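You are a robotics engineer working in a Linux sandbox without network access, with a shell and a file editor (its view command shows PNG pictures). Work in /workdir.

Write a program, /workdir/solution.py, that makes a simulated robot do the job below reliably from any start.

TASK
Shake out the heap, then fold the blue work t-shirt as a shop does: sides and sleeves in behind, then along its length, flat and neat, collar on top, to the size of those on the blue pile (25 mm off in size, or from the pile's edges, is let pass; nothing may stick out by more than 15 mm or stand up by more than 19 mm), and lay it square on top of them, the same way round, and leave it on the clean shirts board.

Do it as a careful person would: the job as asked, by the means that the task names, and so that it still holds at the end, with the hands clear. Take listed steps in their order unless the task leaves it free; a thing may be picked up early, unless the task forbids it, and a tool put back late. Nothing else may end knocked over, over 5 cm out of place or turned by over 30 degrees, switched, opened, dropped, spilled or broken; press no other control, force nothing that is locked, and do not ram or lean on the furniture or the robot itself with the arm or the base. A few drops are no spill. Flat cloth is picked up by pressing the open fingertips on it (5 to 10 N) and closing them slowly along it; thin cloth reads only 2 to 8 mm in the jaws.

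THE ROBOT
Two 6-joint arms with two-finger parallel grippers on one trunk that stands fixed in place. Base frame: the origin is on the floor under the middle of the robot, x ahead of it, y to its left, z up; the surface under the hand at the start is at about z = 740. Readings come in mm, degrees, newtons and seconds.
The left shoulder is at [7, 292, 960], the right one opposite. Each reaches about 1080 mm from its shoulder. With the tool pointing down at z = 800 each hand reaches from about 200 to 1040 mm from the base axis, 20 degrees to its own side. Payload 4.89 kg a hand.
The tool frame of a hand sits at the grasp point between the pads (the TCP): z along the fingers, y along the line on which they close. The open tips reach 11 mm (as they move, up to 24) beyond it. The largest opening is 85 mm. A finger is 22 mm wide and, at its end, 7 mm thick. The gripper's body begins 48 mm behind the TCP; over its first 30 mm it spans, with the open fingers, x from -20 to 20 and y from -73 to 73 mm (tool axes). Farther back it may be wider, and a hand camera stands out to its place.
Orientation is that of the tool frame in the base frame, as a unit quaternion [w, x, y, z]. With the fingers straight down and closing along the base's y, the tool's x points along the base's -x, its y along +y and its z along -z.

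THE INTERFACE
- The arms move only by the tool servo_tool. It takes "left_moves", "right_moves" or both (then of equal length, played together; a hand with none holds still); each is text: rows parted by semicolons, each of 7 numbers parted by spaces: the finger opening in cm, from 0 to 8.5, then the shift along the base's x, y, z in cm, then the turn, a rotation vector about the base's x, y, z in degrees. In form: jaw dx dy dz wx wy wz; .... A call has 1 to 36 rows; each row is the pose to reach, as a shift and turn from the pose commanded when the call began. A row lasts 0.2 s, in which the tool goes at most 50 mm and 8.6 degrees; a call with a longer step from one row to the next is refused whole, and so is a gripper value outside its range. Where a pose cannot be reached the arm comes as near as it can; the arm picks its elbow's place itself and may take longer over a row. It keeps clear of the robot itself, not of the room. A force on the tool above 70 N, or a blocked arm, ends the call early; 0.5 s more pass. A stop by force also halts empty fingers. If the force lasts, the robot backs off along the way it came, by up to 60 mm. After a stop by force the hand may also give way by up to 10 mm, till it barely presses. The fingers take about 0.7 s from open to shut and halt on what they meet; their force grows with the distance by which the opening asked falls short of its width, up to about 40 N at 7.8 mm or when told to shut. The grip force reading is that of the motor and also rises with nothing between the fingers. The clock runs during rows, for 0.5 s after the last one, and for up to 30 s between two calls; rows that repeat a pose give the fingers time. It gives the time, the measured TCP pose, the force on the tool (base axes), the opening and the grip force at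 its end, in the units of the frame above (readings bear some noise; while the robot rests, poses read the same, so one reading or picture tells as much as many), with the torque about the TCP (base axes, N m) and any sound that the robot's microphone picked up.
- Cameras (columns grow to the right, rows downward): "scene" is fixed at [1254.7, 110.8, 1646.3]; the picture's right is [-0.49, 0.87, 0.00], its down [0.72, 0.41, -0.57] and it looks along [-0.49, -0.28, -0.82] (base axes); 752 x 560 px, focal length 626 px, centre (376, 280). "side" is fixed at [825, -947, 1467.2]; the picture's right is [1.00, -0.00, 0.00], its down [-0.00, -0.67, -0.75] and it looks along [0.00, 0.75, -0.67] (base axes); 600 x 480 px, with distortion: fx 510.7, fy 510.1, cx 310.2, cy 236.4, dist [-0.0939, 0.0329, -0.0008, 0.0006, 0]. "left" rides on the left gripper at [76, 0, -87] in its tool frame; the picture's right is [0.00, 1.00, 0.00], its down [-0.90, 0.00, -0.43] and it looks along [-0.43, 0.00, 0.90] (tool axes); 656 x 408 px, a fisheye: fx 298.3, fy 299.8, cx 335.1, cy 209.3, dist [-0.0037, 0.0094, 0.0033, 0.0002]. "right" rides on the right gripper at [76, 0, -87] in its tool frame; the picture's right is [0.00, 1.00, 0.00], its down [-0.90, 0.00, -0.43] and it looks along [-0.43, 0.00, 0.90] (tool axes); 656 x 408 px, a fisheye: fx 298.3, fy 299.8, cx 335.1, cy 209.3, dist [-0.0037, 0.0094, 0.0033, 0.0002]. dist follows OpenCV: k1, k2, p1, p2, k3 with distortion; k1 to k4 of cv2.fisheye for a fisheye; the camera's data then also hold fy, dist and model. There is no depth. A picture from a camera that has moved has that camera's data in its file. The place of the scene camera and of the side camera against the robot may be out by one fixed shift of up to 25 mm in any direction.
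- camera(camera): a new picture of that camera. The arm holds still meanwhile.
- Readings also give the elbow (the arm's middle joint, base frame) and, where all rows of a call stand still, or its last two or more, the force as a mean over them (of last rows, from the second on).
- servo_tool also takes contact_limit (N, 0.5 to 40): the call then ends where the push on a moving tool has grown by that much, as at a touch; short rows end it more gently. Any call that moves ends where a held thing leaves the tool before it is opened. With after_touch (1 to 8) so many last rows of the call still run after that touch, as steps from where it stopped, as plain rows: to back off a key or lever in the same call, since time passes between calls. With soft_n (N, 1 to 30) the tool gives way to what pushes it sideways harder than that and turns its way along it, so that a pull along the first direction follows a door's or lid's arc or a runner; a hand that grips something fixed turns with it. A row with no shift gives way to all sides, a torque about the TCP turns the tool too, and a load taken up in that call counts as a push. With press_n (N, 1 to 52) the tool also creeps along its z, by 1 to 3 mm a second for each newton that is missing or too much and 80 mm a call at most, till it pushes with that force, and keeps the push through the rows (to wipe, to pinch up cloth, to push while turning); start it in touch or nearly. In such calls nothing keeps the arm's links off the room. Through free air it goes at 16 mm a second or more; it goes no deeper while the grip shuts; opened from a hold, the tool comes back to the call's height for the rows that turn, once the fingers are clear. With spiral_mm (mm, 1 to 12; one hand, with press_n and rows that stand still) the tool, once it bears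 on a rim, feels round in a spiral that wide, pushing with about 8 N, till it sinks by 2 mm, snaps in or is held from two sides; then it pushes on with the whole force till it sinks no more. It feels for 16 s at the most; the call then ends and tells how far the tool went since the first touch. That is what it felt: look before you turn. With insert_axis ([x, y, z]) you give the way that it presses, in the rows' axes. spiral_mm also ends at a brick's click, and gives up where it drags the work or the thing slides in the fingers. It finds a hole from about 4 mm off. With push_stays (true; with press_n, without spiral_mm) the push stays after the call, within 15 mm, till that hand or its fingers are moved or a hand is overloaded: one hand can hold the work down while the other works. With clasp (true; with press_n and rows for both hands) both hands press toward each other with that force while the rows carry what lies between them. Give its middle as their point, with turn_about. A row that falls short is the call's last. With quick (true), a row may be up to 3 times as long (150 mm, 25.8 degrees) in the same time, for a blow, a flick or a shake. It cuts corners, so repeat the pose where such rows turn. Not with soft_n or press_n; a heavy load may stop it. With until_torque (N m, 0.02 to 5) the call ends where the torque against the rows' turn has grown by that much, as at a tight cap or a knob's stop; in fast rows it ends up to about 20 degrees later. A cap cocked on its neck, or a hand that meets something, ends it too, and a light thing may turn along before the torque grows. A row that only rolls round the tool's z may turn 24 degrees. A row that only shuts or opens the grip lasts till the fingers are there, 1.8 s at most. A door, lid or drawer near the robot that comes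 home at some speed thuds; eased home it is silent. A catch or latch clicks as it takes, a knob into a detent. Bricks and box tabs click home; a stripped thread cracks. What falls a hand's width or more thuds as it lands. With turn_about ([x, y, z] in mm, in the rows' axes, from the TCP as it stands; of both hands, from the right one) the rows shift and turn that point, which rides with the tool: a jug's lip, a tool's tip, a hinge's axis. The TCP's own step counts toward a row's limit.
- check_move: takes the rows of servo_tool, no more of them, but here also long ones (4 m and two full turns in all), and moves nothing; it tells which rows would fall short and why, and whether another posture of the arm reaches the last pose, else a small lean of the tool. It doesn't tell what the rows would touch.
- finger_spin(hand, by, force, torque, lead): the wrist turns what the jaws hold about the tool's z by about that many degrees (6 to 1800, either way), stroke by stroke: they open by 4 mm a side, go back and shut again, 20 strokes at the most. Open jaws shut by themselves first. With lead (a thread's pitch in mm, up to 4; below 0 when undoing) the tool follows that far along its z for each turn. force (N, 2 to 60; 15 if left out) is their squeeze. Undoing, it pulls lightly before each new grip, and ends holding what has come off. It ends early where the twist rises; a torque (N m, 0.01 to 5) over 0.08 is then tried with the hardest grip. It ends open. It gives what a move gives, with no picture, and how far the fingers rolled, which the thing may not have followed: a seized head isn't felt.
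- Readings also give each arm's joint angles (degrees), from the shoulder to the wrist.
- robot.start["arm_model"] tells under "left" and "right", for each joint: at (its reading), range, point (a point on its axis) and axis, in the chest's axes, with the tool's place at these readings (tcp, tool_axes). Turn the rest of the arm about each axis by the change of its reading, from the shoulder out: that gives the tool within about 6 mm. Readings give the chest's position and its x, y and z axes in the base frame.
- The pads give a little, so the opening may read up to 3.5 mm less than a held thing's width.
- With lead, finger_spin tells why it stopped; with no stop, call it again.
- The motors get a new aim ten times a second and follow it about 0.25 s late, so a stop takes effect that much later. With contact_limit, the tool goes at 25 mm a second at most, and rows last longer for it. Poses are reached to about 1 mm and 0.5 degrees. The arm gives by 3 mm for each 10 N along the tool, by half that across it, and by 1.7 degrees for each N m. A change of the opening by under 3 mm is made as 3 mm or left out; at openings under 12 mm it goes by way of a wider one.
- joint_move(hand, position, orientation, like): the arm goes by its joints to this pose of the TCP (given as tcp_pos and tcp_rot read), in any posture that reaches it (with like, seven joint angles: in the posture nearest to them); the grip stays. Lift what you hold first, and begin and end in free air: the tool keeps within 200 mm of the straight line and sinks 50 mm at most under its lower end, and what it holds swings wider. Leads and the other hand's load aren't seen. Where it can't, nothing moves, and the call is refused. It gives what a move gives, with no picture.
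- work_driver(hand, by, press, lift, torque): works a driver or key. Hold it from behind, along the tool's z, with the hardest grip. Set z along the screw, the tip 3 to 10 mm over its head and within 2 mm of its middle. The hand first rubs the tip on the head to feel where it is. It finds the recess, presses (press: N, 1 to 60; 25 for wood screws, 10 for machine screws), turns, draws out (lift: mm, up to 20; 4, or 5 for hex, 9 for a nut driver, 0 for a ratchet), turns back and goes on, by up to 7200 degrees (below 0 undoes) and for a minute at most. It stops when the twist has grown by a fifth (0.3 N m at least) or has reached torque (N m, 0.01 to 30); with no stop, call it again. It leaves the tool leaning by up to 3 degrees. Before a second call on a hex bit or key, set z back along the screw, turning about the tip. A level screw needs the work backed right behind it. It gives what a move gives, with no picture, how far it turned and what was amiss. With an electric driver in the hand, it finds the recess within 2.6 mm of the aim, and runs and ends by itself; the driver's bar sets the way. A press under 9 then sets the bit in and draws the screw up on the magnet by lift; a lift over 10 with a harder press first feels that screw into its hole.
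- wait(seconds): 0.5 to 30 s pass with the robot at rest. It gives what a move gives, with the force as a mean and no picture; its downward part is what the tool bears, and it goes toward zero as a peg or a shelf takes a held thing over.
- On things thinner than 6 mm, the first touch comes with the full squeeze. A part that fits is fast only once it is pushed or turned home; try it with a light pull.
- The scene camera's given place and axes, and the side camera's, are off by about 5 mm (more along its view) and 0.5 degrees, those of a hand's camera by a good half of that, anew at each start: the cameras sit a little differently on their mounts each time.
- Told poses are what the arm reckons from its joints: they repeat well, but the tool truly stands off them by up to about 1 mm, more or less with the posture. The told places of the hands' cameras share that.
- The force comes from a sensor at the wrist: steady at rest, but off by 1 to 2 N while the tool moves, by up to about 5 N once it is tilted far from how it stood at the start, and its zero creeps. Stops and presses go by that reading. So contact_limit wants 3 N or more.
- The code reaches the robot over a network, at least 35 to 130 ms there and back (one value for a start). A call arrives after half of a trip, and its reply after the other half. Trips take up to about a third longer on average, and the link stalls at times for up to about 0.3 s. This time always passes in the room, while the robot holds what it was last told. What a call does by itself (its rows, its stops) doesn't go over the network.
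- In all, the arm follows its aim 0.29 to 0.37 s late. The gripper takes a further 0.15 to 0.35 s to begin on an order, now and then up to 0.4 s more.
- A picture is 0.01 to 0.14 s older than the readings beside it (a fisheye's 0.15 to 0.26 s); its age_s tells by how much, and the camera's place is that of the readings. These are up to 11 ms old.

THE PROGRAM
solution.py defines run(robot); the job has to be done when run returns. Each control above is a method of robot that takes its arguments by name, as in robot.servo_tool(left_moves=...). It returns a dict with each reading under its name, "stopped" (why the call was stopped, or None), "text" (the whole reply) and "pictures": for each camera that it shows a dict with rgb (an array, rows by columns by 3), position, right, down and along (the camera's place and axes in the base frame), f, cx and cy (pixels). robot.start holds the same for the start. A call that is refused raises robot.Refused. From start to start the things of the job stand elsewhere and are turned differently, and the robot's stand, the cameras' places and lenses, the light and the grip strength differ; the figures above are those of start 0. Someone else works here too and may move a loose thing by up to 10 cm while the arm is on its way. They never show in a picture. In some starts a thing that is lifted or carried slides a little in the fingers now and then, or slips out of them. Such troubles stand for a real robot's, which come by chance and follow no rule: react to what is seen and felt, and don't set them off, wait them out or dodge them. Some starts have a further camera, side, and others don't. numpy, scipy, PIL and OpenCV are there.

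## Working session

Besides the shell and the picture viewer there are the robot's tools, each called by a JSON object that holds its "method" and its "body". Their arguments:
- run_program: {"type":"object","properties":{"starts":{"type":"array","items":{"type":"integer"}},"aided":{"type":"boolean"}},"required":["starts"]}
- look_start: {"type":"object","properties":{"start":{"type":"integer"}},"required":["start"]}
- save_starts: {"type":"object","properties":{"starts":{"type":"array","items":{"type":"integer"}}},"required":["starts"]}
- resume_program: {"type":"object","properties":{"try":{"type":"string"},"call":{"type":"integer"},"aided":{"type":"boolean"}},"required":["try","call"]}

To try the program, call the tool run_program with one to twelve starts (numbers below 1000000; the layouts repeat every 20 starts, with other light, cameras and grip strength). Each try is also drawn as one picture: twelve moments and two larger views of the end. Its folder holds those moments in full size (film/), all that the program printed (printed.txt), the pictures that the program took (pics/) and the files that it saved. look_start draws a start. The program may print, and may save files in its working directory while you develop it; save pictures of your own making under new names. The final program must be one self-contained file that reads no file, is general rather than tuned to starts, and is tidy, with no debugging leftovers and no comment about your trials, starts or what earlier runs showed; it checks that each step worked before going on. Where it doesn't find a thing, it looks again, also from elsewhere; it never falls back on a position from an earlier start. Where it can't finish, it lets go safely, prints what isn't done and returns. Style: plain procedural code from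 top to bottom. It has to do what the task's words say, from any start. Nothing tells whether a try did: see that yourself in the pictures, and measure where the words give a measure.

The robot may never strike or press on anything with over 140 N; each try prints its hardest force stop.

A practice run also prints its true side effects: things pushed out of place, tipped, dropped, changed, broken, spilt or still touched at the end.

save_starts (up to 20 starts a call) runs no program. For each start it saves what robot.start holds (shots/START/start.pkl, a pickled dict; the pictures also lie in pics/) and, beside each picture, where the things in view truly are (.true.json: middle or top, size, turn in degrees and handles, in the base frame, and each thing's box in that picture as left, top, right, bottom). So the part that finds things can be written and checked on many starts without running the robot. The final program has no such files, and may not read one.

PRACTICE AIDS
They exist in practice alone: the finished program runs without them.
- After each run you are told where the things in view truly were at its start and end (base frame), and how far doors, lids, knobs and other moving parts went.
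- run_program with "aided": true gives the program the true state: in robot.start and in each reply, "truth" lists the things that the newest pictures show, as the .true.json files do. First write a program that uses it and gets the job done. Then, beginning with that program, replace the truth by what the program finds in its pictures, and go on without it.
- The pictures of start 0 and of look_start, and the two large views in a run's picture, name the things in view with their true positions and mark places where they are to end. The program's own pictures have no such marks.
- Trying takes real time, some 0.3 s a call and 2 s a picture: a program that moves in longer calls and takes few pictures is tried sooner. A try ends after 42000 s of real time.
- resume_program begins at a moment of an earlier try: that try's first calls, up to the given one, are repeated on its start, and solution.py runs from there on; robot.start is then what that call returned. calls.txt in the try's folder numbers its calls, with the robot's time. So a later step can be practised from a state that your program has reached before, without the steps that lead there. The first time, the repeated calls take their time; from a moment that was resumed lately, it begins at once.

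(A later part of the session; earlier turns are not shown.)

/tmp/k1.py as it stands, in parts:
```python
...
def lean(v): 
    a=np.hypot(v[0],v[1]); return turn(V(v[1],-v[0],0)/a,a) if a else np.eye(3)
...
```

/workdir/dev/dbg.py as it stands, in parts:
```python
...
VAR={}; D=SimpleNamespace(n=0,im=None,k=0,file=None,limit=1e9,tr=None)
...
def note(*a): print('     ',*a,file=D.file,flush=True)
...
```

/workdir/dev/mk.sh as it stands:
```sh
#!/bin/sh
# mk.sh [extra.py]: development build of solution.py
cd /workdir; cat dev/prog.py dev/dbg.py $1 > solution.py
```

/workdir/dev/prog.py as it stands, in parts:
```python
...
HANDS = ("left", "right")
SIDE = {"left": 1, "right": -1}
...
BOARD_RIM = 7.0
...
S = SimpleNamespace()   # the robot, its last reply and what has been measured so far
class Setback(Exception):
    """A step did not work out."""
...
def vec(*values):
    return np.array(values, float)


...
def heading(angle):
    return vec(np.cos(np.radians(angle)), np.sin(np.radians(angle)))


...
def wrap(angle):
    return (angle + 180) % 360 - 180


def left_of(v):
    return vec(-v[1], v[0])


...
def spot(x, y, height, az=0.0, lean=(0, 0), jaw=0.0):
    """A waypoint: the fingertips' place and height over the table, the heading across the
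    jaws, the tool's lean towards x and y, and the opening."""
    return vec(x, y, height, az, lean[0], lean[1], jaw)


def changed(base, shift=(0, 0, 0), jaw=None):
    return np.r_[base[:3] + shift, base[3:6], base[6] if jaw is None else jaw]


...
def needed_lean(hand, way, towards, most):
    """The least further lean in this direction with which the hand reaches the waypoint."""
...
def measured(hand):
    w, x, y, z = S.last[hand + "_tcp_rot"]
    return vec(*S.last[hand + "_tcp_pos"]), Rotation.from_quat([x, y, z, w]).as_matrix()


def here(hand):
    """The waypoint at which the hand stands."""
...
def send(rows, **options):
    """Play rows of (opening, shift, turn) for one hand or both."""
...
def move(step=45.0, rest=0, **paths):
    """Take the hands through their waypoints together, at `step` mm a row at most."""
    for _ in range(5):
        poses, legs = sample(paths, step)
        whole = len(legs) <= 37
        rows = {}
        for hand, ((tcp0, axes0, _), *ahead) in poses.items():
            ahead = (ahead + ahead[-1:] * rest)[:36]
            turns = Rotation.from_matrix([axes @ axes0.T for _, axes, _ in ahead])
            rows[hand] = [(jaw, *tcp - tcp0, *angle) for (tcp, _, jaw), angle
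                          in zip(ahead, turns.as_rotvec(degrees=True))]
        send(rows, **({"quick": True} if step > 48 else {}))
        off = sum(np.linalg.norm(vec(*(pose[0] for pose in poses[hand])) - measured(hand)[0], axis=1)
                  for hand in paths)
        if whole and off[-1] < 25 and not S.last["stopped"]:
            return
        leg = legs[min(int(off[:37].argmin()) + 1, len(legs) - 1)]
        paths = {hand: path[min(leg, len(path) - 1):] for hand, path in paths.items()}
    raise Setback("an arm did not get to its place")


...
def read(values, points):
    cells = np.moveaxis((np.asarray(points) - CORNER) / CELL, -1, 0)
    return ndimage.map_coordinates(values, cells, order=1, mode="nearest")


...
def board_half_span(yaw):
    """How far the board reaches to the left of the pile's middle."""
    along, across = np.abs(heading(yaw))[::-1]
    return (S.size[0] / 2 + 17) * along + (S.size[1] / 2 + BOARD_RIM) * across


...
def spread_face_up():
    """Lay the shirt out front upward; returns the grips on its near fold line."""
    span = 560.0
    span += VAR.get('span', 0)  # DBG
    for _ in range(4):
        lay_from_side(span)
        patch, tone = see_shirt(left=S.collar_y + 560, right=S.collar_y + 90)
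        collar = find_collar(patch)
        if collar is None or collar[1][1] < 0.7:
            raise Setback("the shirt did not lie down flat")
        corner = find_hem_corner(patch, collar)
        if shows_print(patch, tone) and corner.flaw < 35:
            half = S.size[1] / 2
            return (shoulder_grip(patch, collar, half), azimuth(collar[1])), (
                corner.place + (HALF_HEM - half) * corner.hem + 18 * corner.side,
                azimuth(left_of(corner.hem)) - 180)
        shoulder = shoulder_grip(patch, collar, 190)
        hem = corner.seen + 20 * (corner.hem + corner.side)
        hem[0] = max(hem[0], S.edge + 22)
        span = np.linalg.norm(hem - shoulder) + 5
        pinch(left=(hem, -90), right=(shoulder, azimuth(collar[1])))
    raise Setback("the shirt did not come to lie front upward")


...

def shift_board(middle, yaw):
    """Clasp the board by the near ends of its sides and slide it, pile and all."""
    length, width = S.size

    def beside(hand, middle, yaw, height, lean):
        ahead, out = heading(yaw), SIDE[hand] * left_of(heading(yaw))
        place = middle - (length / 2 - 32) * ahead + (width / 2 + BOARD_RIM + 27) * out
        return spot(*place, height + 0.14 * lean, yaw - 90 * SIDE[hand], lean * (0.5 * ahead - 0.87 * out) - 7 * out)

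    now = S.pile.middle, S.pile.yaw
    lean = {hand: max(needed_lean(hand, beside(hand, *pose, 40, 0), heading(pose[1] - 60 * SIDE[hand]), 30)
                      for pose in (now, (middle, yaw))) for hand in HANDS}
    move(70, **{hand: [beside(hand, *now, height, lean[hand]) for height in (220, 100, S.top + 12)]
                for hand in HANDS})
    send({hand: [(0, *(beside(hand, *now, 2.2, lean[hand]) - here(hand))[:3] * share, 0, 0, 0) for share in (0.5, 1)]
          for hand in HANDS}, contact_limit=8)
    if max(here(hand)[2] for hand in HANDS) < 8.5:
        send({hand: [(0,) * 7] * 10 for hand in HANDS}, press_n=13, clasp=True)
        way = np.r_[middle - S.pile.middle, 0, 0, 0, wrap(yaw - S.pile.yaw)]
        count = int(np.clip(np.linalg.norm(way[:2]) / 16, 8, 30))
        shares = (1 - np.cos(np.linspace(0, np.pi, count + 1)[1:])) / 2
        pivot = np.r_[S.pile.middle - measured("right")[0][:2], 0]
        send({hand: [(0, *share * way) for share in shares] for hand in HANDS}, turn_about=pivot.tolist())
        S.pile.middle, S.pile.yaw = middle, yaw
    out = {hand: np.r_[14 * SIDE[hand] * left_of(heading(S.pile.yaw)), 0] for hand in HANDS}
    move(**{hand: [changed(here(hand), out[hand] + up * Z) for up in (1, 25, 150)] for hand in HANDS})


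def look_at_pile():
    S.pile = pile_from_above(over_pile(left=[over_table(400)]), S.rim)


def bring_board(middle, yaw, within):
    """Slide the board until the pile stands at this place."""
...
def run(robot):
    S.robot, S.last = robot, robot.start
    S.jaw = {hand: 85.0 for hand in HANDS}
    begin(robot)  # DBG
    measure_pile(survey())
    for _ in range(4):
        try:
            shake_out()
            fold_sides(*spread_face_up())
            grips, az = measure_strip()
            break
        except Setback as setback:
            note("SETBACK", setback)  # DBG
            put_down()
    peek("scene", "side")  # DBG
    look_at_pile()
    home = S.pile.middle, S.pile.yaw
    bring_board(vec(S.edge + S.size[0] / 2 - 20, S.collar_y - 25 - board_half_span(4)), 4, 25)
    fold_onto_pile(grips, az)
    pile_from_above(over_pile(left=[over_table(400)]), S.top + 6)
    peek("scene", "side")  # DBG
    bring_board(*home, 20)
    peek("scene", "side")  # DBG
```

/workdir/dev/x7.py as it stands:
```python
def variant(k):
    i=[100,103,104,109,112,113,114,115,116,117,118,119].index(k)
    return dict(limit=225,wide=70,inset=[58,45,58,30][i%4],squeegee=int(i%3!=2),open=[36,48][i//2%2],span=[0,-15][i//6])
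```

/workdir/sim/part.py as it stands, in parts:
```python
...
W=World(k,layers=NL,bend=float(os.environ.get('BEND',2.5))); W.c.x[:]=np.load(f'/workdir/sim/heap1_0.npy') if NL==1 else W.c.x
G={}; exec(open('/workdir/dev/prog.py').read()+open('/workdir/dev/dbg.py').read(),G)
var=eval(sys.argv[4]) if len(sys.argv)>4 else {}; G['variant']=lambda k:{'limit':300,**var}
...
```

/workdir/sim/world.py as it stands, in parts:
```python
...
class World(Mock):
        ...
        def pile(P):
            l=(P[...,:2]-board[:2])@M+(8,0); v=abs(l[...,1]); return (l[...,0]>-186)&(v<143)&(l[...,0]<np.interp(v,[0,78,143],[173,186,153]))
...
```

```bash
cd /workdir; python3 - <<'E'
s=open('dev/prog.py').read()
s=s.replace("bring_board(vec(S.edge + S.size[0] / 2 - 20, S.collar_y - 25 - board_half_span(4)), 4, 25)","bring_board(vec(S.edge + S.size[0] / 2, S.collar_y - 25 - board_half_span(3)), 3, 20)")
s=s.replace("(length / 2 - 32) * ahead + (width","(length / 2 - 35) * ahead + (width")
open('dev/prog.py','w').write(s)
E
(TAG=q BEND=0.8 python3 sim/part.py 12 1 1 "{'wide':90,'inset':58}" > /tmp/a12.txt 2>&1 &  TAG=q BEND=0.8 python3 sim/part.py 9 1 1 "{'wide':90,'inset':30}" > /tmp/a9.txt 2>&1; wait); tail -5 /tmp/a12.txt /tmp/a9.txt; grep -n "fold_onto\|SETBACK\|WARN" /tmp/w/q_start9/log.txt | cut -c1-250
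```

```text
50: 27 [   31s t=45.9] fold_onto_pile>pinch>move {'quick': True} l:[871,333,4,0,-8,0] F[0.0,0.0,0.0] w36.0 g0 r:[646,335,6,0,20,0] F[0.0,0.0,0.0] w36.0 g0
51: 28 [   36s t=49.0] fold_onto_pile>pinch>work_jaws {'press_n': 7} l:[871,333,4,0,-8,0] F[-0.2,-0.1,-0.1] w3.0 g38 r:[646,335,6,0,20,0] F[0.2,-0.0,-0.2] w3.0 g38
52: 29 [   46s t=52.7] fold_onto_pile>move  l:[830,251,465,25,8,-7] F[-0.1,-0.0,-0.8] w3.0 g38 r:[626,157,465,25,18,8] F[0.1,0.0,-0.9] w3.0 g38
53: 30 [   60s t=57.8] fold_onto_pile>move  l:[983,-113,455,93,57,-41] F[0.1,-0.8,-0.7] w3.0 g38 r:[994,-337,455,93,31,23] F[-0.1,0.8,-0.9] w3.0 g38
54: 31 [   78s t=64.3] fold_onto_pile>move  l:[597,-133,76,93,45,-6] F[0.3,-0.1,-0.0] w3.0 g38 r:[608,-358,76,93,44,22] F[0.3,0.1,-0.2] w3.0 g38
55: 32 [   82s t=65.6] fold_onto_pile>let_go  l:[571,-130,102,93,45,-6] F[0.0,0.0,0.0] w24.0 g0 r:[584,-370,100,93,44,22] F[0.0,0.0,0.0] w24.0 g0
56: 33 [   82s t=66.5] fold_onto_pile>move  l:[571,-130,172,93,45,-6] F[0.0,0.0,0.0] w24.0 g0 r:[584,-370,170,93,44,22] F[0.0,0.0,0.0] w24.0 g0tail: option used in invalid context -- 5
```

```bash
cd /workdir; cat /tmp/a12.txt | tail -n 4; tail -n 4 /tmp/a9.txt; sh dev/mk.sh dev/x7.py; python3 -c "import ast;ast.parse(open('solution.py').read())"
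```

```text
  File "<string>", line 110, in needed_lean
Setback: a place is out of the left hand's reach

t 53 board [ 784. -236.    3.] along -178.0 110.0 across 347.0 546.0 top 1234.0
WARN call 28 of 13 rows {('right', 'arms1-4'): (21, 9)} {'left': [874.0, 333.0, 768.0], 'right': [638.0, 335.0, 769.0]}
WARN call 30 of 16 rows {('right', 'arms1-4'): (29, 1), ('right', 'arms0-4'): (18, 5), ('right', 'arms0-3'): (9, 7)} {'left': [827.0, 254.0, 1229.0], 'right': [619.0, 154.0, 1228.0]}
clasp gaps [16.4, 15.4]
t 83 board [ 920. -438.  -12.] along -202.0 193.0 across -165.0 154.0 top 850.0
```

```bash
cd /workdir; tail -n 32 /tmp/w/q_start12/log.txt | cut -c1-220
```

```text
         T [[855,582,740],[660,560,740],[785,118,745],[723,121,740],[748,-35,740]] 0 782
 17 photo right
         T [[855,582,740],[660,560,740],[785,118,745],[723,121,740],[748,-35,740]] 0 782
      collar [750. -49.  90.] error 0.63
      strip near [137, 137, 135, 135, 135, 132, 135, 135, 132, 135, 132, 135, 135, 133, 135, 133, 135, 135, 133, 135, 133, 135, 135, 135, 135, 136, 138, 136, 136, 136, 133, 136, 136, 136, 138, 136, 141] far [-151, -146, 
 18 [   31s t=29.2] look_at_pile>over_pile>move {'quick': True} l:[605,400,440,0,20,0] F[0.0,0.0,0.0] w85.0 g0 r:[898,-437,400,90,10,0] F[0.0,0.0,0.0] w85.0 g0
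 19 photo right
         T [[855,582,740],[660,560,740],[785,118,745],[723,121,740],[748,-35,740]] 0 782
      pile 46.99318904416775 [ 917.9 -447.5] 9.1 387 288
 20 [   31s t=32.5] bring_board>shift_board>move {'quick': True} l:[733,-297,69,-81,8,-15] F[0.0,0.0,0.0] w0.0 g38 r:[789,-648,68,99,-1,7] F[0.0,0.0,0.0] w0.0 g38
 21 [   31s t=33.4] bring_board>shift_board {'contact_limit': 8} l:[733,-297,4,-81,8,-15] F[0.0,0.0,0.0] w0.0 g38 r:[789,-648,2,99,-1,7] F[0.0,0.0,0.0] w0.0 g38
 22 [   31s t=35.9] bring_board>shift_board {'press_n': 13, 'clasp': True} l:[733,-297,4,-81,8,-15] F[0.0,0.0,0.0] w0.0 g38 r:[789,-648,2,99,-1,7] F[0.0,0.0,0.0] w0.0 g38
 23 [   31s t=39.4] bring_board>shift_board {'turn_about': [128.24628356961068, 203.17840155028944, 0.0]} l:[612,-83,4,-87,6,-16] F[0.0,0.0,0.0] w0.0 g38 r:[629,-405,2,93,0,7] F[0.0,0.0,0.0] w0.0 g38
 24 [   31s t=40.9] bring_board>shift_board>move  l:[611,-69,154,-87,6,-16] F[0.0,0.0,0.0] w0.0 g38 r:[629,-419,152,93,0,7] F[0.0,0.0,0.0] w0.0 g38
 25 [   31s t=43.4] look_at_pile>over_pile>move {'quick': True} l:[605,400,440,0,20,0] F[0.0,0.0,0.0] w85.0 g0 r:[759,-226,400,90,0,0] F[0.0,0.0,0.0] w85.0 g0
 26 photo right
         T [[855,582,740],[660,560,740],[785,118,745],[723,121,740],[748,-35,740]] 0 782
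      pile 46.99318904416775 [ 777.  -236.2] 2.8 387 288
 27 [   32s t=46.5] fold_onto_pile>pinch>move {'quick': True} l:[841,338,4,0,-8,0] F[0.0,0.0,0.0] w36.0 g0 r:[674,338,7,0,25,0] F[0.0,0.0,0.0] w36.0 g0
 28 [   38s t=49.6] fold_onto_pile>pinch>work_jaws {'press_n': 7} l:[841,338,4,0,-8,0] F[-0.9,-0.1,-0.2] w3.0 g38 r:[674,338,7,0,25,0] F[0.9,-0.0,-0.2] w3.0 g38
 29 [   48s t=53.3] fold_onto_pile>move  l:[803,243,465,25,4,-6] F[-0.4,-0.2,-0.7] w3.0 g38 r:[652,173,465,25,18,8] F[0.4,0.2,-1.0] w3.0 g38
      Traceback (most recent call last):
  File "<string>", line 936, in run
  File "<string>", line 891, in run
  File "<string>", line 846, in fold_onto_pile
  File "<string>", line 183, in move
  File "<string>", line 164, in sample
  File "<string>", line 120, in tool_pose
  File "<string>", line 110, in needed_lean
Setback: a place is out of the left hand's reach

      end 09:55:30 cpu 46.7
```

```bash
cd /workdir; python3 - <<'E'
s=open('dev/prog.py').read()
a=s.index("def shift_board(middle, yaw):"); b=s.index("def look_at_pile():")
new='''def beside_board(hand, middle, yaw, back, height, lean):
    """A waypoint with the shut fingers beside the board, `back` short of the pile's middle."""
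    ahead, out = heading(yaw), SIDE[hand] * left_of(heading(yaw))
    place = middle - back * ahead + (S.size[1] / 2 + BOARD_RIM + 27) * out
    return spot(*place, height + 0.14 * lean, yaw - 90 * SIDE[hand], lean * (0.5 * ahead - 0.87 * out) - 7 * out)


def plan_shift(middle, yaw):
    """As much of the board's way as one clasp allows: its end, where to clasp, and the leans."""
    now = S.pile.middle, S.pile.yaw
    for most, share in ((22, 1), (22, 0.8), (22, 0.6), (30, 1), (30, 0.8), (30, 0.6), (30, 0.4)):
        goal = now[0] + share * (middle - now[0]), now[1] + share * wrap(yaw - now[1])
        back = min(S.size[0] / 2 - 32, *(beside_board(hand, *pose, 0, 0, 0)[0] - S.edge - 28
                                         for pose in (now, goal) for hand in HANDS))
        try:
            return goal, back, {hand: max(needed_lean(hand, beside_board(hand, *pose, back, 40, 0),
                                                      heading(pose[1] - 60 * SIDE[hand]), most)
                                          for pose in (now, goal)) for hand in HANDS}
        except Setback:
            continue
    raise Setback("the board is out of reach")


def shift_board(middle, yaw):
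    """Clasp the board by its sides and slide it towards this place, pile and all."""
    (middle, yaw), back, lean = plan_shift(middle, yaw)
    note("shift", middle.round(), round(yaw), round(back), lean)  # DBG

    def beside(hand, height):
        return beside_board(hand, S.pile.middle, S.pile.yaw, back, height, lean[hand])

    move(70, **{hand: [beside(hand, height) for height in (220, 100, S.top + 12)] for hand in HANDS})
    send({hand: [(0, *(beside(hand, 2.4) - here(hand))[:3] * share, 0, 0, 0) for share in (0.5, 1)]
          for hand in HANDS}, contact_limit=8)
    if max(here(hand)[2] for hand in HANDS) < 8.5:
        send({hand: [(0,) * 7] * 10 for hand in HANDS}, press_n=13, clasp=True)
        way = np.r_[middle - S.pile.middle, 0, 0, 0, wrap(yaw - S.pile.yaw)]
        count = int(np.clip(np.linalg.norm(way[:2]) / 16, 8, 30))
        shares = (1 - np.cos(np.linspace(0, np.pi, count + 1)[1:])) / 2
        pivot = np.r_[S.pile.middle - measured("right")[0][:2], 0]
        send({hand: [(0, *share * way) for share in shares] for hand in HANDS}, turn_about=pivot.tolist())
        S.pile.middle, S.pile.yaw = middle, yaw
    out = {hand: np.r_[14 * SIDE[hand] * left_of(heading(S.pile.yaw)), 0] for hand in HANDS}
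    move(**{hand: [changed(here(hand), out[hand] + up * Z) for up in (1, 25, 150)] for hand in HANDS})


'''
s=s[:a]+new+s[b:]
s=s.replace("bring_board(vec(S.edge + S.size[0] / 2, S.collar_y - 25 - board_half_span(3)), 3, 20)","bring_board(vec(S.edge + S.size[0] / 2 - VAR.get('over', 40), S.collar_y - 25 - board_half_span(4)), 4, 20)")
s=s.replace("""    for _ in range(4):
        if np.linalg.norm(S.pile.middle - middle) < within""","""    for _ in range(5):
        if np.linalg.norm(S.pile.middle - middle) < within""")
open('dev/prog.py','w').write(s)
E
(TAG=q BEND=0.8 python3 sim/part.py 12 1 1 "{'wide':90,'inset':58}" > /tmp/a12.txt 2>&1 &  TAG=q BEND=0.8 python3 sim/part.py 9 1 1 "{'wide':90,'inset':30}" > /tmp/a9.txt 2>&1; wait); tail -n 4 /tmp/a12.txt;tail -n 4 /tmp/a9.txt; grep -n "fold_onto_pile>move\|SETBACK\|WARN\| shift " /tmp/w/q_start9/log.txt /tmp/w/q_start12/log.txt | cut -c1-250
```

```text
WARN call 34 of 2 rows {('right', 'close'): (194, 0)} {'left': [514.0, -164.0, 926.0], 'right': [528.0, -356.0, 923.0]}
clasp gaps [16.4, 16.6]
WARN call 40 of 17 rows {('left', 'reach'): (817, 16)} {'left': [777.0, -298.0, 767.0], 'right': [833.0, -627.0, 766.0]}
t 84 board [ 924. -446.    9.] along -202.0 195.0 across -155.0 134.0 top 849.0
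clasp gaps [16.3, 15.5]
clasp gaps [27.8, 3.3]
WARN call 54 of 8 rows {('left', 'reach'): (818, 7)} {'left': [789.0, -249.0, 767.0], 'right': [720.0, -576.0, 766.0]}
t 107 board [ 926. -441.   -9.] along -202.0 192.0 across -170.0 153.0 top 851.0
/tmp/w/q_start9/log.txt:41:      shift [ 773. -279.] 1 157 {'left': 15.296875, 'right': 0.0}
/tmp/w/q_start9/log.txt:51:      shift [ 737. -240.] 4 112 {'left': 0.0, 'right': 0.0}
/tmp/w/q_start9/log.txt:63: 36 [   45s t=64.5] fold_onto_pile>move  l:[830,251,465,25,8,-7] F[-0.1,-0.0,-0.8] w3.0 g38 r:[626,157,465,25,18,8] F[0.1,0.0,-0.9] w3.0 g38
/tmp/w/q_start9/log.txt:64: 37 [   55s t=69.4] fold_onto_pile>move  l:[942,-111,455,94,43,-34] F[0.1,-0.7,-0.8] w3.0 g38 r:[958,-336,455,94,25,22] F[-0.1,0.7,-0.9] w3.0 g38
/tmp/w/q_start9/log.txt:65: 38 [   69s t=75.7] fold_onto_pile>move  l:[556,-139,76,94,45,-5] F[0.5,-0.2,-0.1] w3.0 g38 r:[573,-363,76,94,43,23] F[0.3,0.2,-0.1] w3.0 g38
/tmp/w/q_start9/log.txt:67: 40 [   72s t=77.9] fold_onto_pile>move  l:[531,-136,172,94,45,-5] F[0.0,0.0,0.0] w24.0 g0 r:[548,-376,170,94,43,23] F[0.0,0.0,0.0] w24.0 g0
/tmp/w/q_start9/log.txt:72:      shift [ 879. -397.] -9 113 {'left': 9.453125, 'right': 0.0}
/tmp/w/q_start9/log.txt:82:      shift [ 914. -437.] -12 160 {'left': 14.4375, 'right': 0.0}
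/tmp/w/q_start12/log.txt:41:      shift [ 739. -239.] 4 113 {'left': 17.359375, 'right': 0.0}
/tmp/w/q_start12/log.txt:53: 29 [   44s t=53.7] fold_onto_pile>move  l:[803,243,465,25,4,-6] F[-0.4,-0.2,-0.7] w3.0 g38 r:[652,173,465,25,18,8] F[0.4,0.2,-1.0] w3.0 g38
/tmp/w/q_start12/log.txt:54: 30 [   56s t=58.6] fold_onto_pile>move  l:[945,-142,455,94,48,-38] F[0.2,-2.0,-0.7] w3.0 g38 r:[957,-308,455,94,24,23] F[-0.2,2.0,-1.0] w3.0 g38
/tmp/w/q_start12/log.txt:55: 31 [   72s t=64.9] fold_onto_pile>move  l:[557,-169,74,94,45,-5] F[0.4,-0.7,-0.1] w3.0 g38 r:[568,-335,74,94,44,23] F[0.2,0.7,0.1] w3.0 g38
/tmp/w/q_start12/log.txt:57: 33 [   75s t=67.1] fold_onto_pile>move  l:[531,-166,169,94,45,-5] F[0.0,0.0,0.0] w24.0 g0 r:[544,-347,167,94,44,23] F[0.0,0.0,0.0] w24.0 g0
/tmp/w/q_start12/log.txt:62:      shift [ 918. -448.] 9 112 {'left': 17.53125, 'right': 0.0}
```

```bash
cd /workdir; python3 - <<'E'
s=open('dev/prog.py').read()
s=s.replace("needed_lean(hand, beside_board(hand, *pose, back, 40, 0),","needed_lean(hand, changed(beside_board(hand, *pose, back, 40, 0), -16 * SIDE[hand] * Y),")
open('dev/prog.py','w').write(s)
E
cat > dev/x7.py <<'E'
def variant(k):
    i=[100,103,104,109,112,113,114,115,116,117,118,119].index(k)
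    return dict(limit=215,wide=70,inset=[58,45,58,30][i%4],squeegee=int(i%3!=2),open=[36,48][i//2%2],span=[0,-15][i//6])
E
TAG=q BEND=0.8 python3 sim/part.py 12 1 1 "{'wide':90,'inset':58}" | tail -n 4; sh dev/mk.sh dev/x7.py
```

```text
WARN call 33 of 4 rows {('right', 'close'): (191, 3)} {'left': [514.0, -164.0, 856.0], 'right': [528.0, -356.0, 853.0]}
WARN call 34 of 2 rows {('right', 'close'): (194, 0)} {'left': [514.0, -164.0, 926.0], 'right': [528.0, -356.0, 923.0]}
clasp gaps [16.4, 16.6]
t 84 board [ 924. -446.    9.] along -208.0 195.0 across -156.0 136.0 top 859.0
```

{"method": "run_program", "body": {"starts": [100,103,104,109,112,113,114,115,116,117,118,119], "aided": true}}

```text
start 100: the program ran to its end; ended at 202 s after 107 calls; force stops 0; side effects: none; picture: runs/011_start100/film.png
truly, at the start (base frame, mm): clean shirts board top [945.0, -379.0, 781.0], turned -76.0 degrees; blue work t-shirt middle [823.0, 37.0, 784.0], its own corners (two of the hem, then the upper outer ends) [[917.0, 45.0, 743.0], [813.0, 19.0, 742.0], [904.0, 162.0, 752.0], [892.0, -22.0, 741.0]], the middle of its top edge [714.0, 69.0, 744.0], 12% lying open; folded work t-shirt middle [936.0, -378.0, 778.0], turned -74.0 degrees; folded work t-shirt middle [951.0, -379.0, 758.0], turned -77.0 degrees; clean shirts board middle [945.0, -379.0, 744.0], turned -76.0 degrees
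truly, at the end (base frame, mm): clean shirts board top [946.0, -380.0, 781.0], turned -76.0 degrees; blue work t-shirt middle [946.0, -375.0, 800.0], its own corners (two of the hem, then the upper outer ends) [[1038.0, -209.0, 790.0], [1059.0, -472.0, 798.0], [1107.0, -390.0, 789.0], [1066.0, -271.0, 789.0]], the middle of its top edge [1107.0, -308.0, 790.0], 32% lying open; folded work t-shirt middle [937.0, -378.0, 778.0], turned -75.0 degrees; folded work t-shirt middle [953.0, -379.0, 758.0], turned -77.0 degrees; clean shirts board middle [946.0, -380.0, 744.0], turned -76.0 degrees

start 103: the program ran to its end; ended at 217 s after 115 calls; force stops 0; side effects: work tee is still touched; picture: runs/011_start103/film.png
truly, at the start (base frame, mm): clean shirts board top [909.0, -339.0, 781.0], turned -74.0 degrees; blue work t-shirt middle [823.0, 37.0, 784.0], its own corners (two of the hem, then the upper outer ends) [[917.0, 45.0, 743.0], [813.0, 19.0, 742.0], [904.0, 162.0, 752.0], [892.0, -22.0, 741.0]], the middle of its top edge [714.0, 69.0, 744.0], 12% lying open; folded work t-shirt middle [900.0, -337.0, 778.0], turned -73.0 degrees
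truly, at the end (base frame, mm): clean shirts board top [909.0, -339.0, 781.0], turned -74.0 degrees; blue work t-shirt middle [660.0, 88.0, 1223.0], its own corners (two of the hem, then the upper outer ends) [[761.0, 115.0, 1075.0], [671.0, 212.0, 1109.0], [630.0, 39.0, 1108.0], [666.0, 71.0, 1094.0]], the middle of its top edge [608.0, 78.0, 1099.0], 10% lying open

start 104: the program ran to its end; ended at 216 s after 114 calls; force stops 0; side effects: work tee is still touched; picture: runs/011_start104/film.png
truly, at the start (base frame, mm): clean shirts board top [940.0, -388.0, 781.0], turned -79.0 degrees; blue work t-shirt middle [823.0, 37.0, 784.0], its own corners (two of the hem, then the upper outer ends) [[917.0, 45.0, 743.0], [813.0, 19.0, 742.0], [904.0, 162.0, 752.0], [892.0, -22.0, 741.0]], the middle of its top edge [714.0, 69.0, 744.0], 12% lying open
truly, at the end (base frame, mm): clean shirts board top [940.0, -388.0, 781.0], turned -79.0 degrees; blue work t-shirt middle [662.0, -83.0, 1262.0], its own corners (two of the hem, then the upper outer ends) [[594.0, -77.0, 1286.0], [655.0, -121.0, 1651.0], [645.0, -87.0, 1157.0], [734.0, -57.0, 968.0]], the middle of its top edge [646.0, -98.0, 1006.0], 8% lying open

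start 109: the program ran to its end; ended at 215 s after 134 calls; force stops 0; side effects: work tee is still touched; picture: runs/011_start109/film.png
truly, at the start (base frame, mm): clean shirts board top [919.0, -438.0, 781.0], turned -102.0 degrees; blue work t-shirt middle [807.0, 83.0, 784.0], its own corners (two of the hem, then the upper outer ends) [[713.0, 75.0, 743.0], [817.0, 101.0, 742.0], [726.0, -42.0, 752.0], [738.0, 142.0, 741.0]], the middle of its top edge [916.0, 51.0, 744.0], 12% lying open
truly, at the end (base frame, mm): clean shirts board top [919.0, -438.0, 781.0], turned -102.0 degrees; blue work t-shirt middle [654.0, 79.0, 1394.0], its own corners (two of the hem, then the upper outer ends) [[762.0, 50.0, 1159.0], [611.0, 15.0, 1038.0], [636.0, 135.0, 1258.0], [658.0, 134.0, 1577.0]], the middle of its top edge [664.0, 113.0, 1610.0], 9% lying open

start 112: the program ran to its end; ended at 154 s after 79 calls; force stops 0; side effects: shirts board was pushed out of place; picture: runs/011_start112/film.png
truly, at the start (base frame, mm): clean shirts board top [923.0, -447.0, 781.0], turned -81.0 degrees; blue work t-shirt middle [823.0, 37.0, 784.0], its own corners (two of the hem, then the upper outer ends) [[917.0, 45.0, 743.0], [813.0, 19.0, 742.0], [904.0, 162.0, 752.0], [892.0, -22.0, 741.0]], the middle of its top edge [714.0, 69.0, 744.0], 12% lying open; folded work t-shirt middle [914.0, -444.0, 778.0], turned -79.0 degrees
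truly, at the end (base frame, mm): clean shirts board top [748.0, -255.0, 781.0], turned -88.0 degrees; blue work t-shirt middle [780.0, 234.0, 751.0], its own corners (two of the hem, then the upper outer ends) [[742.0, 564.0, 742.0], [720.0, 586.0, 742.0], [845.0, 43.0, 757.0], [750.0, 73.0, 741.0]], the middle of its top edge [765.0, -53.0, 742.0], 47% lying open; folded work t-shirt middle [740.0, -251.0, 778.0], turned -87.0 degrees; folded work t-shirt middle [756.0, -255.0, 758.0], turned -89.0 degrees; clean shirts board middle [748.0, -255.0, 744.0], turned -88.0 degrees
eded_lean(hand, changed(way, 20 * Z), across, 36 - tilt)
            ~~~~~~~~~~~^^^^^^^^^^^^^^^^^^^^^^^^^^^^^^^^^^^^^^^^^^^^^^^
  File "solution.py", line 110, in needed_lean
    raise Setback(f"a place is out of the {hand} hand's reach")
<run_path>.Setback: a place is out of the right hand's reach

start 113: the program ran to its end; ended at 217 s after 115 calls; force stops 0; side effects: work tee is still touched; picture: runs/011_start113/film.png
truly, at the start (base frame, mm): clean shirts board top [887.0, -447.0, 781.0], turned -99.0 degrees; blue work t-shirt middle [823.0, 37.0, 784.0], its own corners (two of the hem, then the upper outer ends) [[917.0, 45.0, 743.0], [813.0, 19.0, 742.0], [904.0, 162.0, 752.0], [892.0, -22.0, 741.0]], the middle of its top edge [714.0, 69.0, 744.0], 12% lying open; folded work t-shirt middle [880.0, -442.0, 778.0], turned -98.0 degrees; folded work t-shirt middle [895.0, -454.0, 758.0], turned -100.0 degrees; clean shirts board middle [887.0, -447.0, 744.0], turned -99.0 degrees
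truly, at the end (base frame, mm): clean shirts board top [887.0, -447.0, 781.0], turned -99.0 degrees; blue work t-shirt middle [666.0, -87.0, 1306.0], its own corners (two of the hem, then the upper outer ends) [[676.0, -109.0, 1511.0], [679.0, -84.0, 1518.0], [638.0, -80.0, 1108.0], [728.0, -54.0, 1137.0]], the middle of its top edge [593.0, -10.0, 1125.0], 8% lying open

start 114: the program ran to its end; ended at 167 s after 82 calls; force stops 0; side effects: work tee is still touched; picture: runs/011_start114/film.png
truly, at the start (base frame, mm): clean shirts board top [877.0, -425.0, 781.0], turned -105.0 degrees; blue work t-shirt middle [823.0, 37.0, 784.0], its own corners (two of the hem, then the upper outer ends) [[917.0, 45.0, 743.0], [813.0, 19.0, 742.0], [904.0, 162.0, 752.0], [892.0, -22.0, 741.0]], the middle of its top edge [714.0, 69.0, 744.0], 12% lying open; folded work t-shirt middle [870.0, -419.0, 778.0], turned -103.0 degrees; folded work t-shirt middle [883.0, -426.0, 758.0], turned -106.0 degrees; clean shirts board middle [877.0, -425.0, 744.0], turned -105.0 degrees
truly, at the end (base frame, mm): clean shirts board top [877.0, -425.0, 781.0], turned -105.0 degrees; blue work t-shirt middle [779.0, 256.0, 749.0], its own corners (two of the hem, then the upper outer ends) [[845.0, 605.0, 742.0], [694.0, 600.0, 743.0], [856.0, 63.0, 753.0], [742.0, 97.0, 741.0]], the middle of its top edge [770.0, -33.0, 742.0], 45% lying open
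~~~~~~~~~~~~~~~~~^^^^^^^^^^^^^^^^^^^^
           ~~~~~~~~~~~~^^
Refused: the controller broke the call off; the robot may have moved

start 115: the program ran to its end; ended at 217 s after 113 calls; force stops 0; side effects: shirts board was pushed out of place; picture: runs/011_start115/film.png
truly, at the start (base frame, mm): clean shirts board top [860.0, -347.0, 781.0], turned -81.0 degrees; blue work t-shirt middle [807.0, 83.0, 784.0], its own corners (two of the hem, then the upper outer ends) [[713.0, 75.0, 743.0], [817.0, 101.0, 742.0], [726.0, -42.0, 752.0], [738.0, 142.0, 741.0]], the middle of its top edge [916.0, 51.0, 744.0], 12% lying open; folded work t-shirt middle [851.0, -344.0, 778.0], turned -80.0 degrees; folded work t-shirt middle [867.0, -341.0, 758.0], turned -82.0 degrees; clean shirts board middle [860.0, -347.0, 744.0], turned -81.0 degrees
truly, at the end (base frame, mm): clean shirts board top [738.0, -239.0, 781.0], turned -87.0 degrees; blue work t-shirt middle [758.0, 273.0, 747.0], its own corners (two of the hem, then the upper outer ends) [[846.0, 635.0, 742.0], [706.0, 634.0, 743.0], [818.0, 80.0, 749.0], [728.0, 113.0, 741.0]], the middle of its top edge [763.0, -30.0, 742.0], 52% lying open; folded work t-shirt middle [730.0, -235.0, 778.0], turned -86.0 degrees; folded work t-shirt middle [746.0, -238.0, 758.0], turned -89.0 degrees; clean shirts board middle [738.0, -239.0, 744.0], turned -87.0 degrees

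start 116: the program ran to its end; ended at 216 s after 106 calls; force stops 0; side effects: shirts board was pushed out of place; work tee is still touched; picture: runs/011_start116/film.png
truly, at the start (base frame, mm): clean shirts board top [865.0, -338.0, 781.0], turned -101.0 degrees; blue work t-shirt middle [823.0, 37.0, 784.0], its own corners (two of the hem, then the upper outer ends) [[917.0, 45.0, 743.0], [813.0, 19.0, 742.0], [904.0, 162.0, 752.0], [892.0, -22.0, 741.0]], the middle of its top edge [714.0, 69.0, 744.0], 12% lying open
truly, at the end (base frame, mm): clean shirts board top [745.0, -263.0, 781.0], turned -89.0 degrees; blue work t-shirt middle [801.0, 168.0, 991.0], its own corners (two of the hem, then the upper outer ends) [[785.0, 282.0, 869.0], [767.0, 188.0, 911.0], [850.0, 166.0, 878.0], [900.0, 241.0, 915.0]], the middle of its top edge [789.0, 128.0, 765.0], 11% lying open

start 117: the program ran to its end; ended at 92 s after 49 calls; force stops 0; side effects: work tee is still touched; picture: runs/011_start117/film.png
truly, at the start (base frame, mm): clean shirts board top [915.0, -398.0, 781.0], turned -100.0 degrees; blue work t-shirt middle [823.0, 37.0, 784.0], its own corners (two of the hem, then the upper outer ends) [[917.0, 45.0, 743.0], [813.0, 19.0, 742.0], [904.0, 162.0, 752.0], [892.0, -22.0, 741.0]], the middle of its top edge [714.0, 69.0, 744.0], 12% lying open; folded work t-shirt middle [907.0, -393.0, 778.0], turned -99.0 degrees; folded work t-shirt middle [922.0, -404.0, 758.0], turned -102.0 degrees; clean shirts board middle [915.0, -398.0, 744.0], turned -100.0 degrees
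truly, at the end (base frame, mm): clean shirts board top [915.0, -398.0, 781.0], turned -100.0 degrees; blue work t-shirt middle [852.0, 237.0, 748.0], its own corners (two of the hem, then the upper outer ends) [[993.0, 613.0, 802.0], [696.0, 309.0, 753.0], [998.0, -137.0, 742.0], [626.0, 370.0, 741.0]], the middle of its top edge [705.0, 39.0, 742.0], 56% lying open
~~~~~~~~~~~~~~~~~^^^^^^^^^^^^^^^^^^^^
           ~~~~~~~~~~~~^^
Refused: the controller broke the call off; the robot may have moved

start 118: the program ran to its end; ended at 216 s after 131 calls; force stops 0; side effects: work tee is still touched; picture: runs/011_start118/film.png
truly, at the start (base frame, mm): clean shirts board top [908.0, -352.0, 781.0], turned -92.0 degrees; blue work t-shirt middle [807.0, 83.0, 784.0], its own corners (two of the hem, then the upper outer ends) [[713.0, 75.0, 743.0], [817.0, 101.0, 742.0], [726.0, -42.0, 752.0], [738.0, 142.0, 741.0]], the middle of its top edge [916.0, 51.0, 744.0], 12% lying open; folded work t-shirt middle [900.0, -348.0, 778.0], turned -90.0 degrees; folded work t-shirt middle [917.0, -356.0, 758.0], turned -93.0 degrees
truly, at the end (base frame, mm): clean shirts board top [908.0, -352.0, 781.0], turned -92.0 degrees; blue work t-shirt middle [929.0, 287.0, 753.0], its own corners (two of the hem, then the upper outer ends) [[1001.0, -126.0, 747.0], [779.0, 115.0, 741.0], [1012.0, 606.0, 759.0], [855.0, 383.0, 741.0]], the middle of its top edge [876.0, 540.0, 747.0], 34% lying open

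start 119: the program ran to its end; ended at 216 s after 131 calls; force stops 0; side effects: work tee is still touched; picture: runs/011_start119/film.png
truly, at the start (base frame, mm): clean shirts board top [895.0, -391.0, 781.0], turned -105.0 degrees; blue work t-shirt middle [807.0, 83.0, 784.0], its own corners (two of the hem, then the upper outer ends) [[713.0, 75.0, 743.0], [817.0, 101.0, 742.0], [726.0, -42.0, 752.0], [738.0, 142.0, 741.0]], the middle of its top edge [916.0, 51.0, 744.0], 12% lying open
truly, at the end (base frame, mm): clean shirts board top [895.0, -391.0, 781.0], turned -105.0 degrees; blue work t-shirt middle [624.0, 243.0, 1071.0], its own corners (two of the hem, then the upper outer ends) [[594.0, 175.0, 974.0], [622.0, -117.0, 1306.0], [646.0, 91.0, 781.0], [612.0, 541.0, 1248.0]], the middle of its top edge [622.0, 426.0, 904.0], 22% lying open
```

```bash
cd /workdir; for k in 100 103 104 109 112 113 114 115 116 117 118 119; do echo "== $k"; grep -v "^ *[0-9]* photo\|^         T \|ends \| pile " runs/011_start$k/log.txt | grep -v "^ *[0-9]* \[" | cut -c1-200; done
```

```text
== 100
      011_start100 {'limit': 215, 'wide': 70, 'inset': 58, 'squeegee': 1, 'open': 36, 'span': 0} 10:01:04
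      edge 592.5 top 45.12153212583002 clear -165.741403329083
      end [ 614.  110. 1039.] share 1.01
      length 408
      end [596. -52. 941.] share 0.91
      length 708
      collar [723.  16.  44.] error 1.21
      collar [891. -62.  90.] error 1.29
      hem corner [752. 598.] [751. 601.] hem -17 side -109 from collar 678 flaw 7
      g span 583
      collar [761. -61.  85.] error 2.37
      strip near [132, 131, 129, 127, 125, 121, 119, 117, 116, 114, 109, 108, 108, 107, 108, 108, 106, 107, 110, 111, 114, 118, 121, 124, 127, 131, 134, 137, 140, 143, 147, 150, 151, 154, 155, 158, 16
      shift [ 738. -249.] 4 105 {'left': 12.375, 'right': 0.0}
      shift [ 938. -379.] 16 103 {'left': 12.546875, 'right': 0.0}
      end 12:01:27 cpu 6.1
== 103
      011_start103 {'limit': 215, 'wide': 70, 'inset': 45, 'squeegee': 1, 'open': 36, 'span': 0} 10:01:07
      edge 590.0 top 48.11208487009339 clear -123.1870012234437
      end [ 617.  120. 1041.] share 1.03
      length 407
      end [578. -48. 944.] share 0.91
      length 706
      collar [705.  29.  42.] error 1.11
      collar [888. -52.  88.] error 1.29
      hem corner [805. 588.] [813. 593.] hem -20 side -127 from collar 649 flaw 22
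      g span 571
      collar [762. -50.  85.] error 2.89
      SETBACK the collar does not lie flat
      SETBACK the left hand lost the cloth
      end [730.  74. 937.] share 0.94
      time limit
      end 12:00:38 cpu 5.9
== 104
      011_start104 {'limit': 215, 'wide': 70, 'inset': 58, 'squeegee': 0, 'open': 48, 'span': 0} 10:00:32
      edge 592.5 top 32.92992533992583 clear -176.35257101549337
      end [ 617.  125. 1035.] share 1.04
      length 413
      end [602. -31. 938.] share 0.87
      length 711
      collar [711.  23.  45.] error 0.9
      collar [876. -60.  90.] error 1.03
      hem corner [792. 540.] [794. 547.] hem -26 side -114 from collar 613 flaw 40
      collar [884. -54. 100.] error 3.02
      SETBACK the shirt did not lie down flat
      end [ 641.   30. 1082.] share 0.84
      end [ 728.   59. 1087.] share 0.9
      length 372
      time limit
      end 12:16:07 cpu 6.3
== 109
      011_start109 {'limit': 215, 'wide': 70, 'inset': 30, 'squeegee': 1, 'open': 48, 'span': 0} 10:00:31
      edge 590.0 top 38.37095465692185 clear -237.99685752918597
      end [ 680.   80. 1064.] share 0.96
      length 384
      end [ 644.  -70. 1016.] share 0.93
      length 630
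      end [ 647.   56. 1026.] share 0.9
      length 620
      end [ 631.  -54. 1004.] share 0.9
      length 643
      SETBACK the shirt did not come loose
      end [638.  14. 964.] share 0.8
      length 488
      end [604. -58. 986.] share 0.91
      length 661
      time limit
      end 12:25:44 cpu 6.6
== 112
      011_start112 {'limit': 215, 'wide': 70, 'inset': 58, 'squeegee': 1, 'open': 36, 'span': 0} 10:00:32
      edge 592.5 top 42.03690027343353 clear -248.52125903998177
      end [ 618.  124. 1037.] share 1.04
      length 410
      end [579. -51. 934.] share 0.91
      length 716
      collar [711.  27.  45.] error 0.61
      collar [876. -57.  91.] error 1.37
      hem corner [728. 610.] [726. 611.] hem -14 side -106 from collar 685 flaw 3
      g span 590
      collar [762. -67.  82.] error 1.84
      strip near [145, 144, 144, 143, 142, 140, 137, 133, 130, 124, 119, 119, 118, 115, 115, 114, 116, 116, 121, 125, 127, 131, 136, 140, 145, 150, 154, 161, 166, 173, 180, 184, 191, 196, 200, 207, 21
      shift [ 739. -255.] 4 106 {'left': 20.796875, 'right': 0.0}
      Traceback (most recent call last):
  File "solution.py", line 954, in run
    try: work(robot)
         ~~~~^^^^^^^
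  File "solution.py", line 909, in run
    fold_onto_pile(grips, az)
    ~~~~~~~~~~~~~~^^^^^^^^^^^
  File "solution.py", line 848, in fold_onto_pile
    pinch(VAR.get('open', PINCH), left=(grips[0], az, toe["left"]), right=(grips[1], az, toe["right"]))
    ~~~~~^^^^^^^^^^^^^^^^^^^^^^^^^^^^^^^^^^^^^^^^^^^^^^^^^^^^^^^^^^^^^^^^^^^^^^^^^^^^^^^^^^^^^^^^^^^^^^
  File "solution.py", line 239, in pinch
    down = {hand: pinch_spot(hand, opening, *grip) for hand, grip in grips.items()}
                  ~~~~~~~~~~^^^^^^^^^^^^^^^^^^^^^^
  File "solution.py", line 233, in pinch_spot
    tilt += needed_lean(hand, changed(way, 20 * Z), across, 36 - tilt)
            ~~~~~~~~~~~^^^^^^^^^^^^^^^^^^^^^^^^^^^^^^^^^^^^^^^^^^^^^^^
  File "solution.py", line 110, in needed_lean
    raise Setback(f"a place is out of the {hand} hand's reach")
<run_path>.Setback: a place is out of the right hand's reach

      end 11:33:17 cpu 4.6
== 113
      011_start113 {'limit': 215, 'wide': 70, 'inset': 45, 'squeegee': 0, 'open': 36, 'span': 0} 10:01:06
      edge 595.0 top 38.41895113055027 clear -256.198309210749
      end [ 620.  118. 1037.] share 1.03
      length 411
      end [604. -62. 931.] share 0.92
      length 716
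      collar [728.  44.  41.] error 0.78
      collar [885. -51.  90.] error 1.66
      SETBACK the hem has no clear corner
      SETBACK the left hand lost the cloth
      end [711. 147. 947.] share 1.14
      length 584
      time limit
      end 12:01:30 cpu 5.8
== 114
      011_start114 {'limit': 215, 'wide': 70, 'inset': 58, 'squeegee': 1, 'open': 48, 'span': -15} 10:01:06
      edge 592.5 top 46.81734813813902 clear -214.5182828198591
      end [ 611.  112. 1042.] share 1.02
      length 405
      end [569. -81. 944.] share 0.96
      length 706
      collar [705.  17.  44.] error 1.21
      collar [891. -68.  91.] error 1.8
      hem corner [745. 592.] [744. 596.] hem -18 side -109 from collar 680 flaw 6
      g span 586
      collar [770. -56.  86.] error 2.87
      SETBACK the collar does not lie flat
      Traceback (most recent call last):
  File "solution.py", line 954, in run
    try: work(robot)
         ~~~~^^^^^^^
  File "solution.py", line 898, in run
    shake_out()
    ~~~~~~~~~^^
  File "solution.py", line 684, in shake_out
    grab_heap(see_shirt(left=520, right=60)[0])
    ~~~~~~~~~^^^^^^^^^^^^^^^^^^^^^^^^^^^^^^^^^^
  File "solution.py", line 552, in grab_heap
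    pinch(50, left=(vec(x, y), az))
    ~~~~~^^^^^^^^^^^^^^^^^^^^^^^^^^
  File "solution.py", line 242, in pinch
    work_jaws(down, [opening] * 3 + list(np.linspace(opening, 0, 7)[1:]) + [0] * 4, press_n=7)
    ~~~~~~~~~^^^^^^^^^^^^^^^^^^^^^^^^^^^^^^^^^^^^^^^^^^^^^^^^^^^^^^^^^^^^^^^^^^^^^^^^^^^^^^^^^
  File "solution.py", line 203, in work_jaws
    send({hand: [(opening, *(0.3 * (k % 2 - 0.5) * 2 * measured(hand)[1][:, 0]), 0, 0, 0)
    ~~~~^^^^^^^^^^^^^^^^^^^^^^^^^^^^^^^^^^^^^^^^^^^^^^^^^^^^^^^^^^^^^^^^^^^^^^^^^^^^^^^^^
                 for k, opening in enumerate(openings)] for hand in hands}, **options)
                 ^^^^^^^^^^^^^^^^^^^^^^^^^^^^^^^^^^^^^^^^^^^^^^^^^^^^^^^^^^^^^^^^^^^^^
  File "solution.py", line 143, in send
    S.last = S.robot.servo_tool(**moves, **options)
             ~~~~~~~~~~~~~~~~~~^^^^^^^^^^^^^^^^^^^^
           ~~~~~~~~~~~~^^
Refused: the controller broke the call off; the robot may have moved

      end 11:44:33 cpu 4.9
== 115
      011_start115 {'limit': 215, 'wide': 70, 'inset': 30, 'squeegee': 1, 'open': 48, 'span': -15} 10:00:31
      edge 585.0 top 47.771608580872815 clear -152.56680586431398
      end [ 652.   70. 1060.] share 0.93
      length 388
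      end [621. -67. 917.] share 0.93
      length 730
      collar [870. -52.  52.] error 3.02
      end [685.  -9. 931.] share 0.74
      length 722
      collar [671.  24.  43.] error 1.38
      collar [864. -69.  85.] error 1.49
      hem corner [732. 635.] [732. 637.] hem -12 side -101 from collar 718 flaw 13
      collar [859. -41.  88.] error 1.7
      hem corner [662. 658.] [660. 659.] hem -6 side -93 from collar 727 flaw 18
      g span 626
      collar [759. -49.  90.] error 2.35
      strip near [144, 144, 142, 143, 140, 141, 143, 141, 142, 142, 142, 143, 143, 143, 144, 144, 144, 145, 145, 145, 133, 133, 134, 137, 137, 137, 140, 140, 141, 141, 144, 144, 147, 147, 148, 150, 15
      shift [ 731. -236.] 4 105 {'left': 0.0, 'right': 0.0}
      time limit
      end 12:17:07 cpu 6.8
== 116
      011_start116 {'limit': 215, 'wide': 70, 'inset': 58, 'squeegee': 0, 'open': 36, 'span': -15} 10:01:06
      edge 590.0 top 49.923061514198345 clear -142.4248135905257
      end [ 605.  111. 1037.] share 1.01
      length 410
      end [567. -65. 944.] share 0.94
      length 706
      collar [708.  26.  42.] error 0.87
      collar [879. -61.  90.] error 0.97
      hem corner [800. 522.] [805. 534.] hem -13 side -124 from collar 599 flaw 49
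      collar [884. -57.  98.] error 1.97
      hem corner [638. 545.] [653. 578.] hem 1 side -95 from collar 675 flaw 34
      collar [871. -55.  93.] error 1.54
      hem corner [705. 582.] [696. 588.] hem -16 side -101 from collar 666 flaw 14
      g span 560
      collar [760. -71.  85.] error 1.71
      strip near [133, 132, 134, 132, 129, 126, 125, 122, 121, 117, 111, 108, 102, 104, 111, 115, 116, 115, 115, 116, 118, 122, 131, 135, 137, 141, 148, 154, 159, 163, 167, 169, 173, 179, 186, 193, 19
      shift [ 734. -258.] 4 104 {'left': 0.0, 'right': 0.0}
      time limit
      end 12:16:20 cpu 6.4
== 117
      011_start117 {'limit': 215, 'wide': 70, 'inset': 45, 'squeegee': 1, 'open': 36, 'span': -15} 10:00:31
      edge 590.0 top 43.30460667063158 clear -204.71422260419268
      end [ 609.  111. 1043.] share 1.01
      length 405
      end [567. -73. 937.] share 0.95
      length 712
      collar [704.  19.  45.] error 0.95
      Traceback (most recent call last):
  File "solution.py", line 954, in run
    try: work(robot)
         ~~~~^^^^^^^
  File "solution.py", line 898, in run
    shake_out()
    ~~~~~~~~~^^
  File "solution.py", line 692, in shake_out
    pinch(right=(shoulder_grip(patch, collar, 190), azimuth(collar[1])))
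    ~~~~~^^^^^^^^^^^^^^^^^^^^^^^^^^^^^^^^^^^^^^^^^^^^^^^^^^^^^^^^^^^^^^^
  File "solution.py", line 242, in pinch
    work_jaws(down, [opening] * 3 + list(np.linspace(opening, 0, 7)[1:]) + [0] * 4, press_n=7)
    ~~~~~~~~~^^^^^^^^^^^^^^^^^^^^^^^^^^^^^^^^^^^^^^^^^^^^^^^^^^^^^^^^^^^^^^^^^^^^^^^^^^^^^^^^^
  File "solution.py", line 203, in work_jaws
    send({hand: [(opening, *(0.3 * (k % 2 - 0.5) * 2 * measured(hand)[1][:, 0]), 0, 0, 0)
    ~~~~^^^^^^^^^^^^^^^^^^^^^^^^^^^^^^^^^^^^^^^^^^^^^^^^^^^^^^^^^^^^^^^^^^^^^^^^^^^^^^^^^
                 for k, opening in enumerate(openings)] for hand in hands}, **options)
                 ^^^^^^^^^^^^^^^^^^^^^^^^^^^^^^^^^^^^^^^^^^^^^^^^^^^^^^^^^^^^^^^^^^^^^
  File "solution.py", line 143, in send
    S.last = S.robot.servo_tool(**moves, **options)
             ~~~~~~~~~~~~~~~~~~^^^^^^^^^^^^^^^^^^^^
           ~~~~~~~~~~~~^^
Refused: the controller broke the call off; the robot may have moved

      end 11:08:26 cpu 3.2
== 118
      011_start118 {'limit': 215, 'wide': 70, 'inset': 58, 'squeegee': 1, 'open': 48, 'span': -15} 10:00:31
      edge 592.5 top 44.18498866670467 clear -185.375
      end [ 731.  105. 1068.] share 1.04
      length 390
      end [677. -89. 997.] share 0.98
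      length 651
      end [668.  69. 991.] share 0.93
      length 655
      end [594. -20. 998.] share 0.86
      length 652
      SETBACK the shirt did not come loose
      end [ 713.   25. 1078.] share 0.78
      length 382
      end [636. -61. 972.] share 0.91
      length 676
      collar [960. 597. -85.] error 3.79
      time limit
      end 12:26:49 cpu 6.6
== 119
      011_start119 {'limit': 215, 'wide': 70, 'inset': 30, 'squeegee': 0, 'open': 48, 'span': -15} 10:01:04
      edge 585.0 top 48.23969924700682 clear -187.75467691575304
      end [ 719.  101. 1062.] share 1.03
      length 395
      end [ 609.  -86. 1042.] share 0.97
      length 604
      end [ 691.   93. 1002.] share 0.99
      length 647
      end [ 671.  -43. 1003.] share 0.86
      length 646
      SETBACK the shirt did not come loose
      end [595. 111. 945.] share 1.01
      length 599
      end [552. -81. 966.] share 0.96
      length 684
      time limit
      end 12:26:00 cpu 6.7
```

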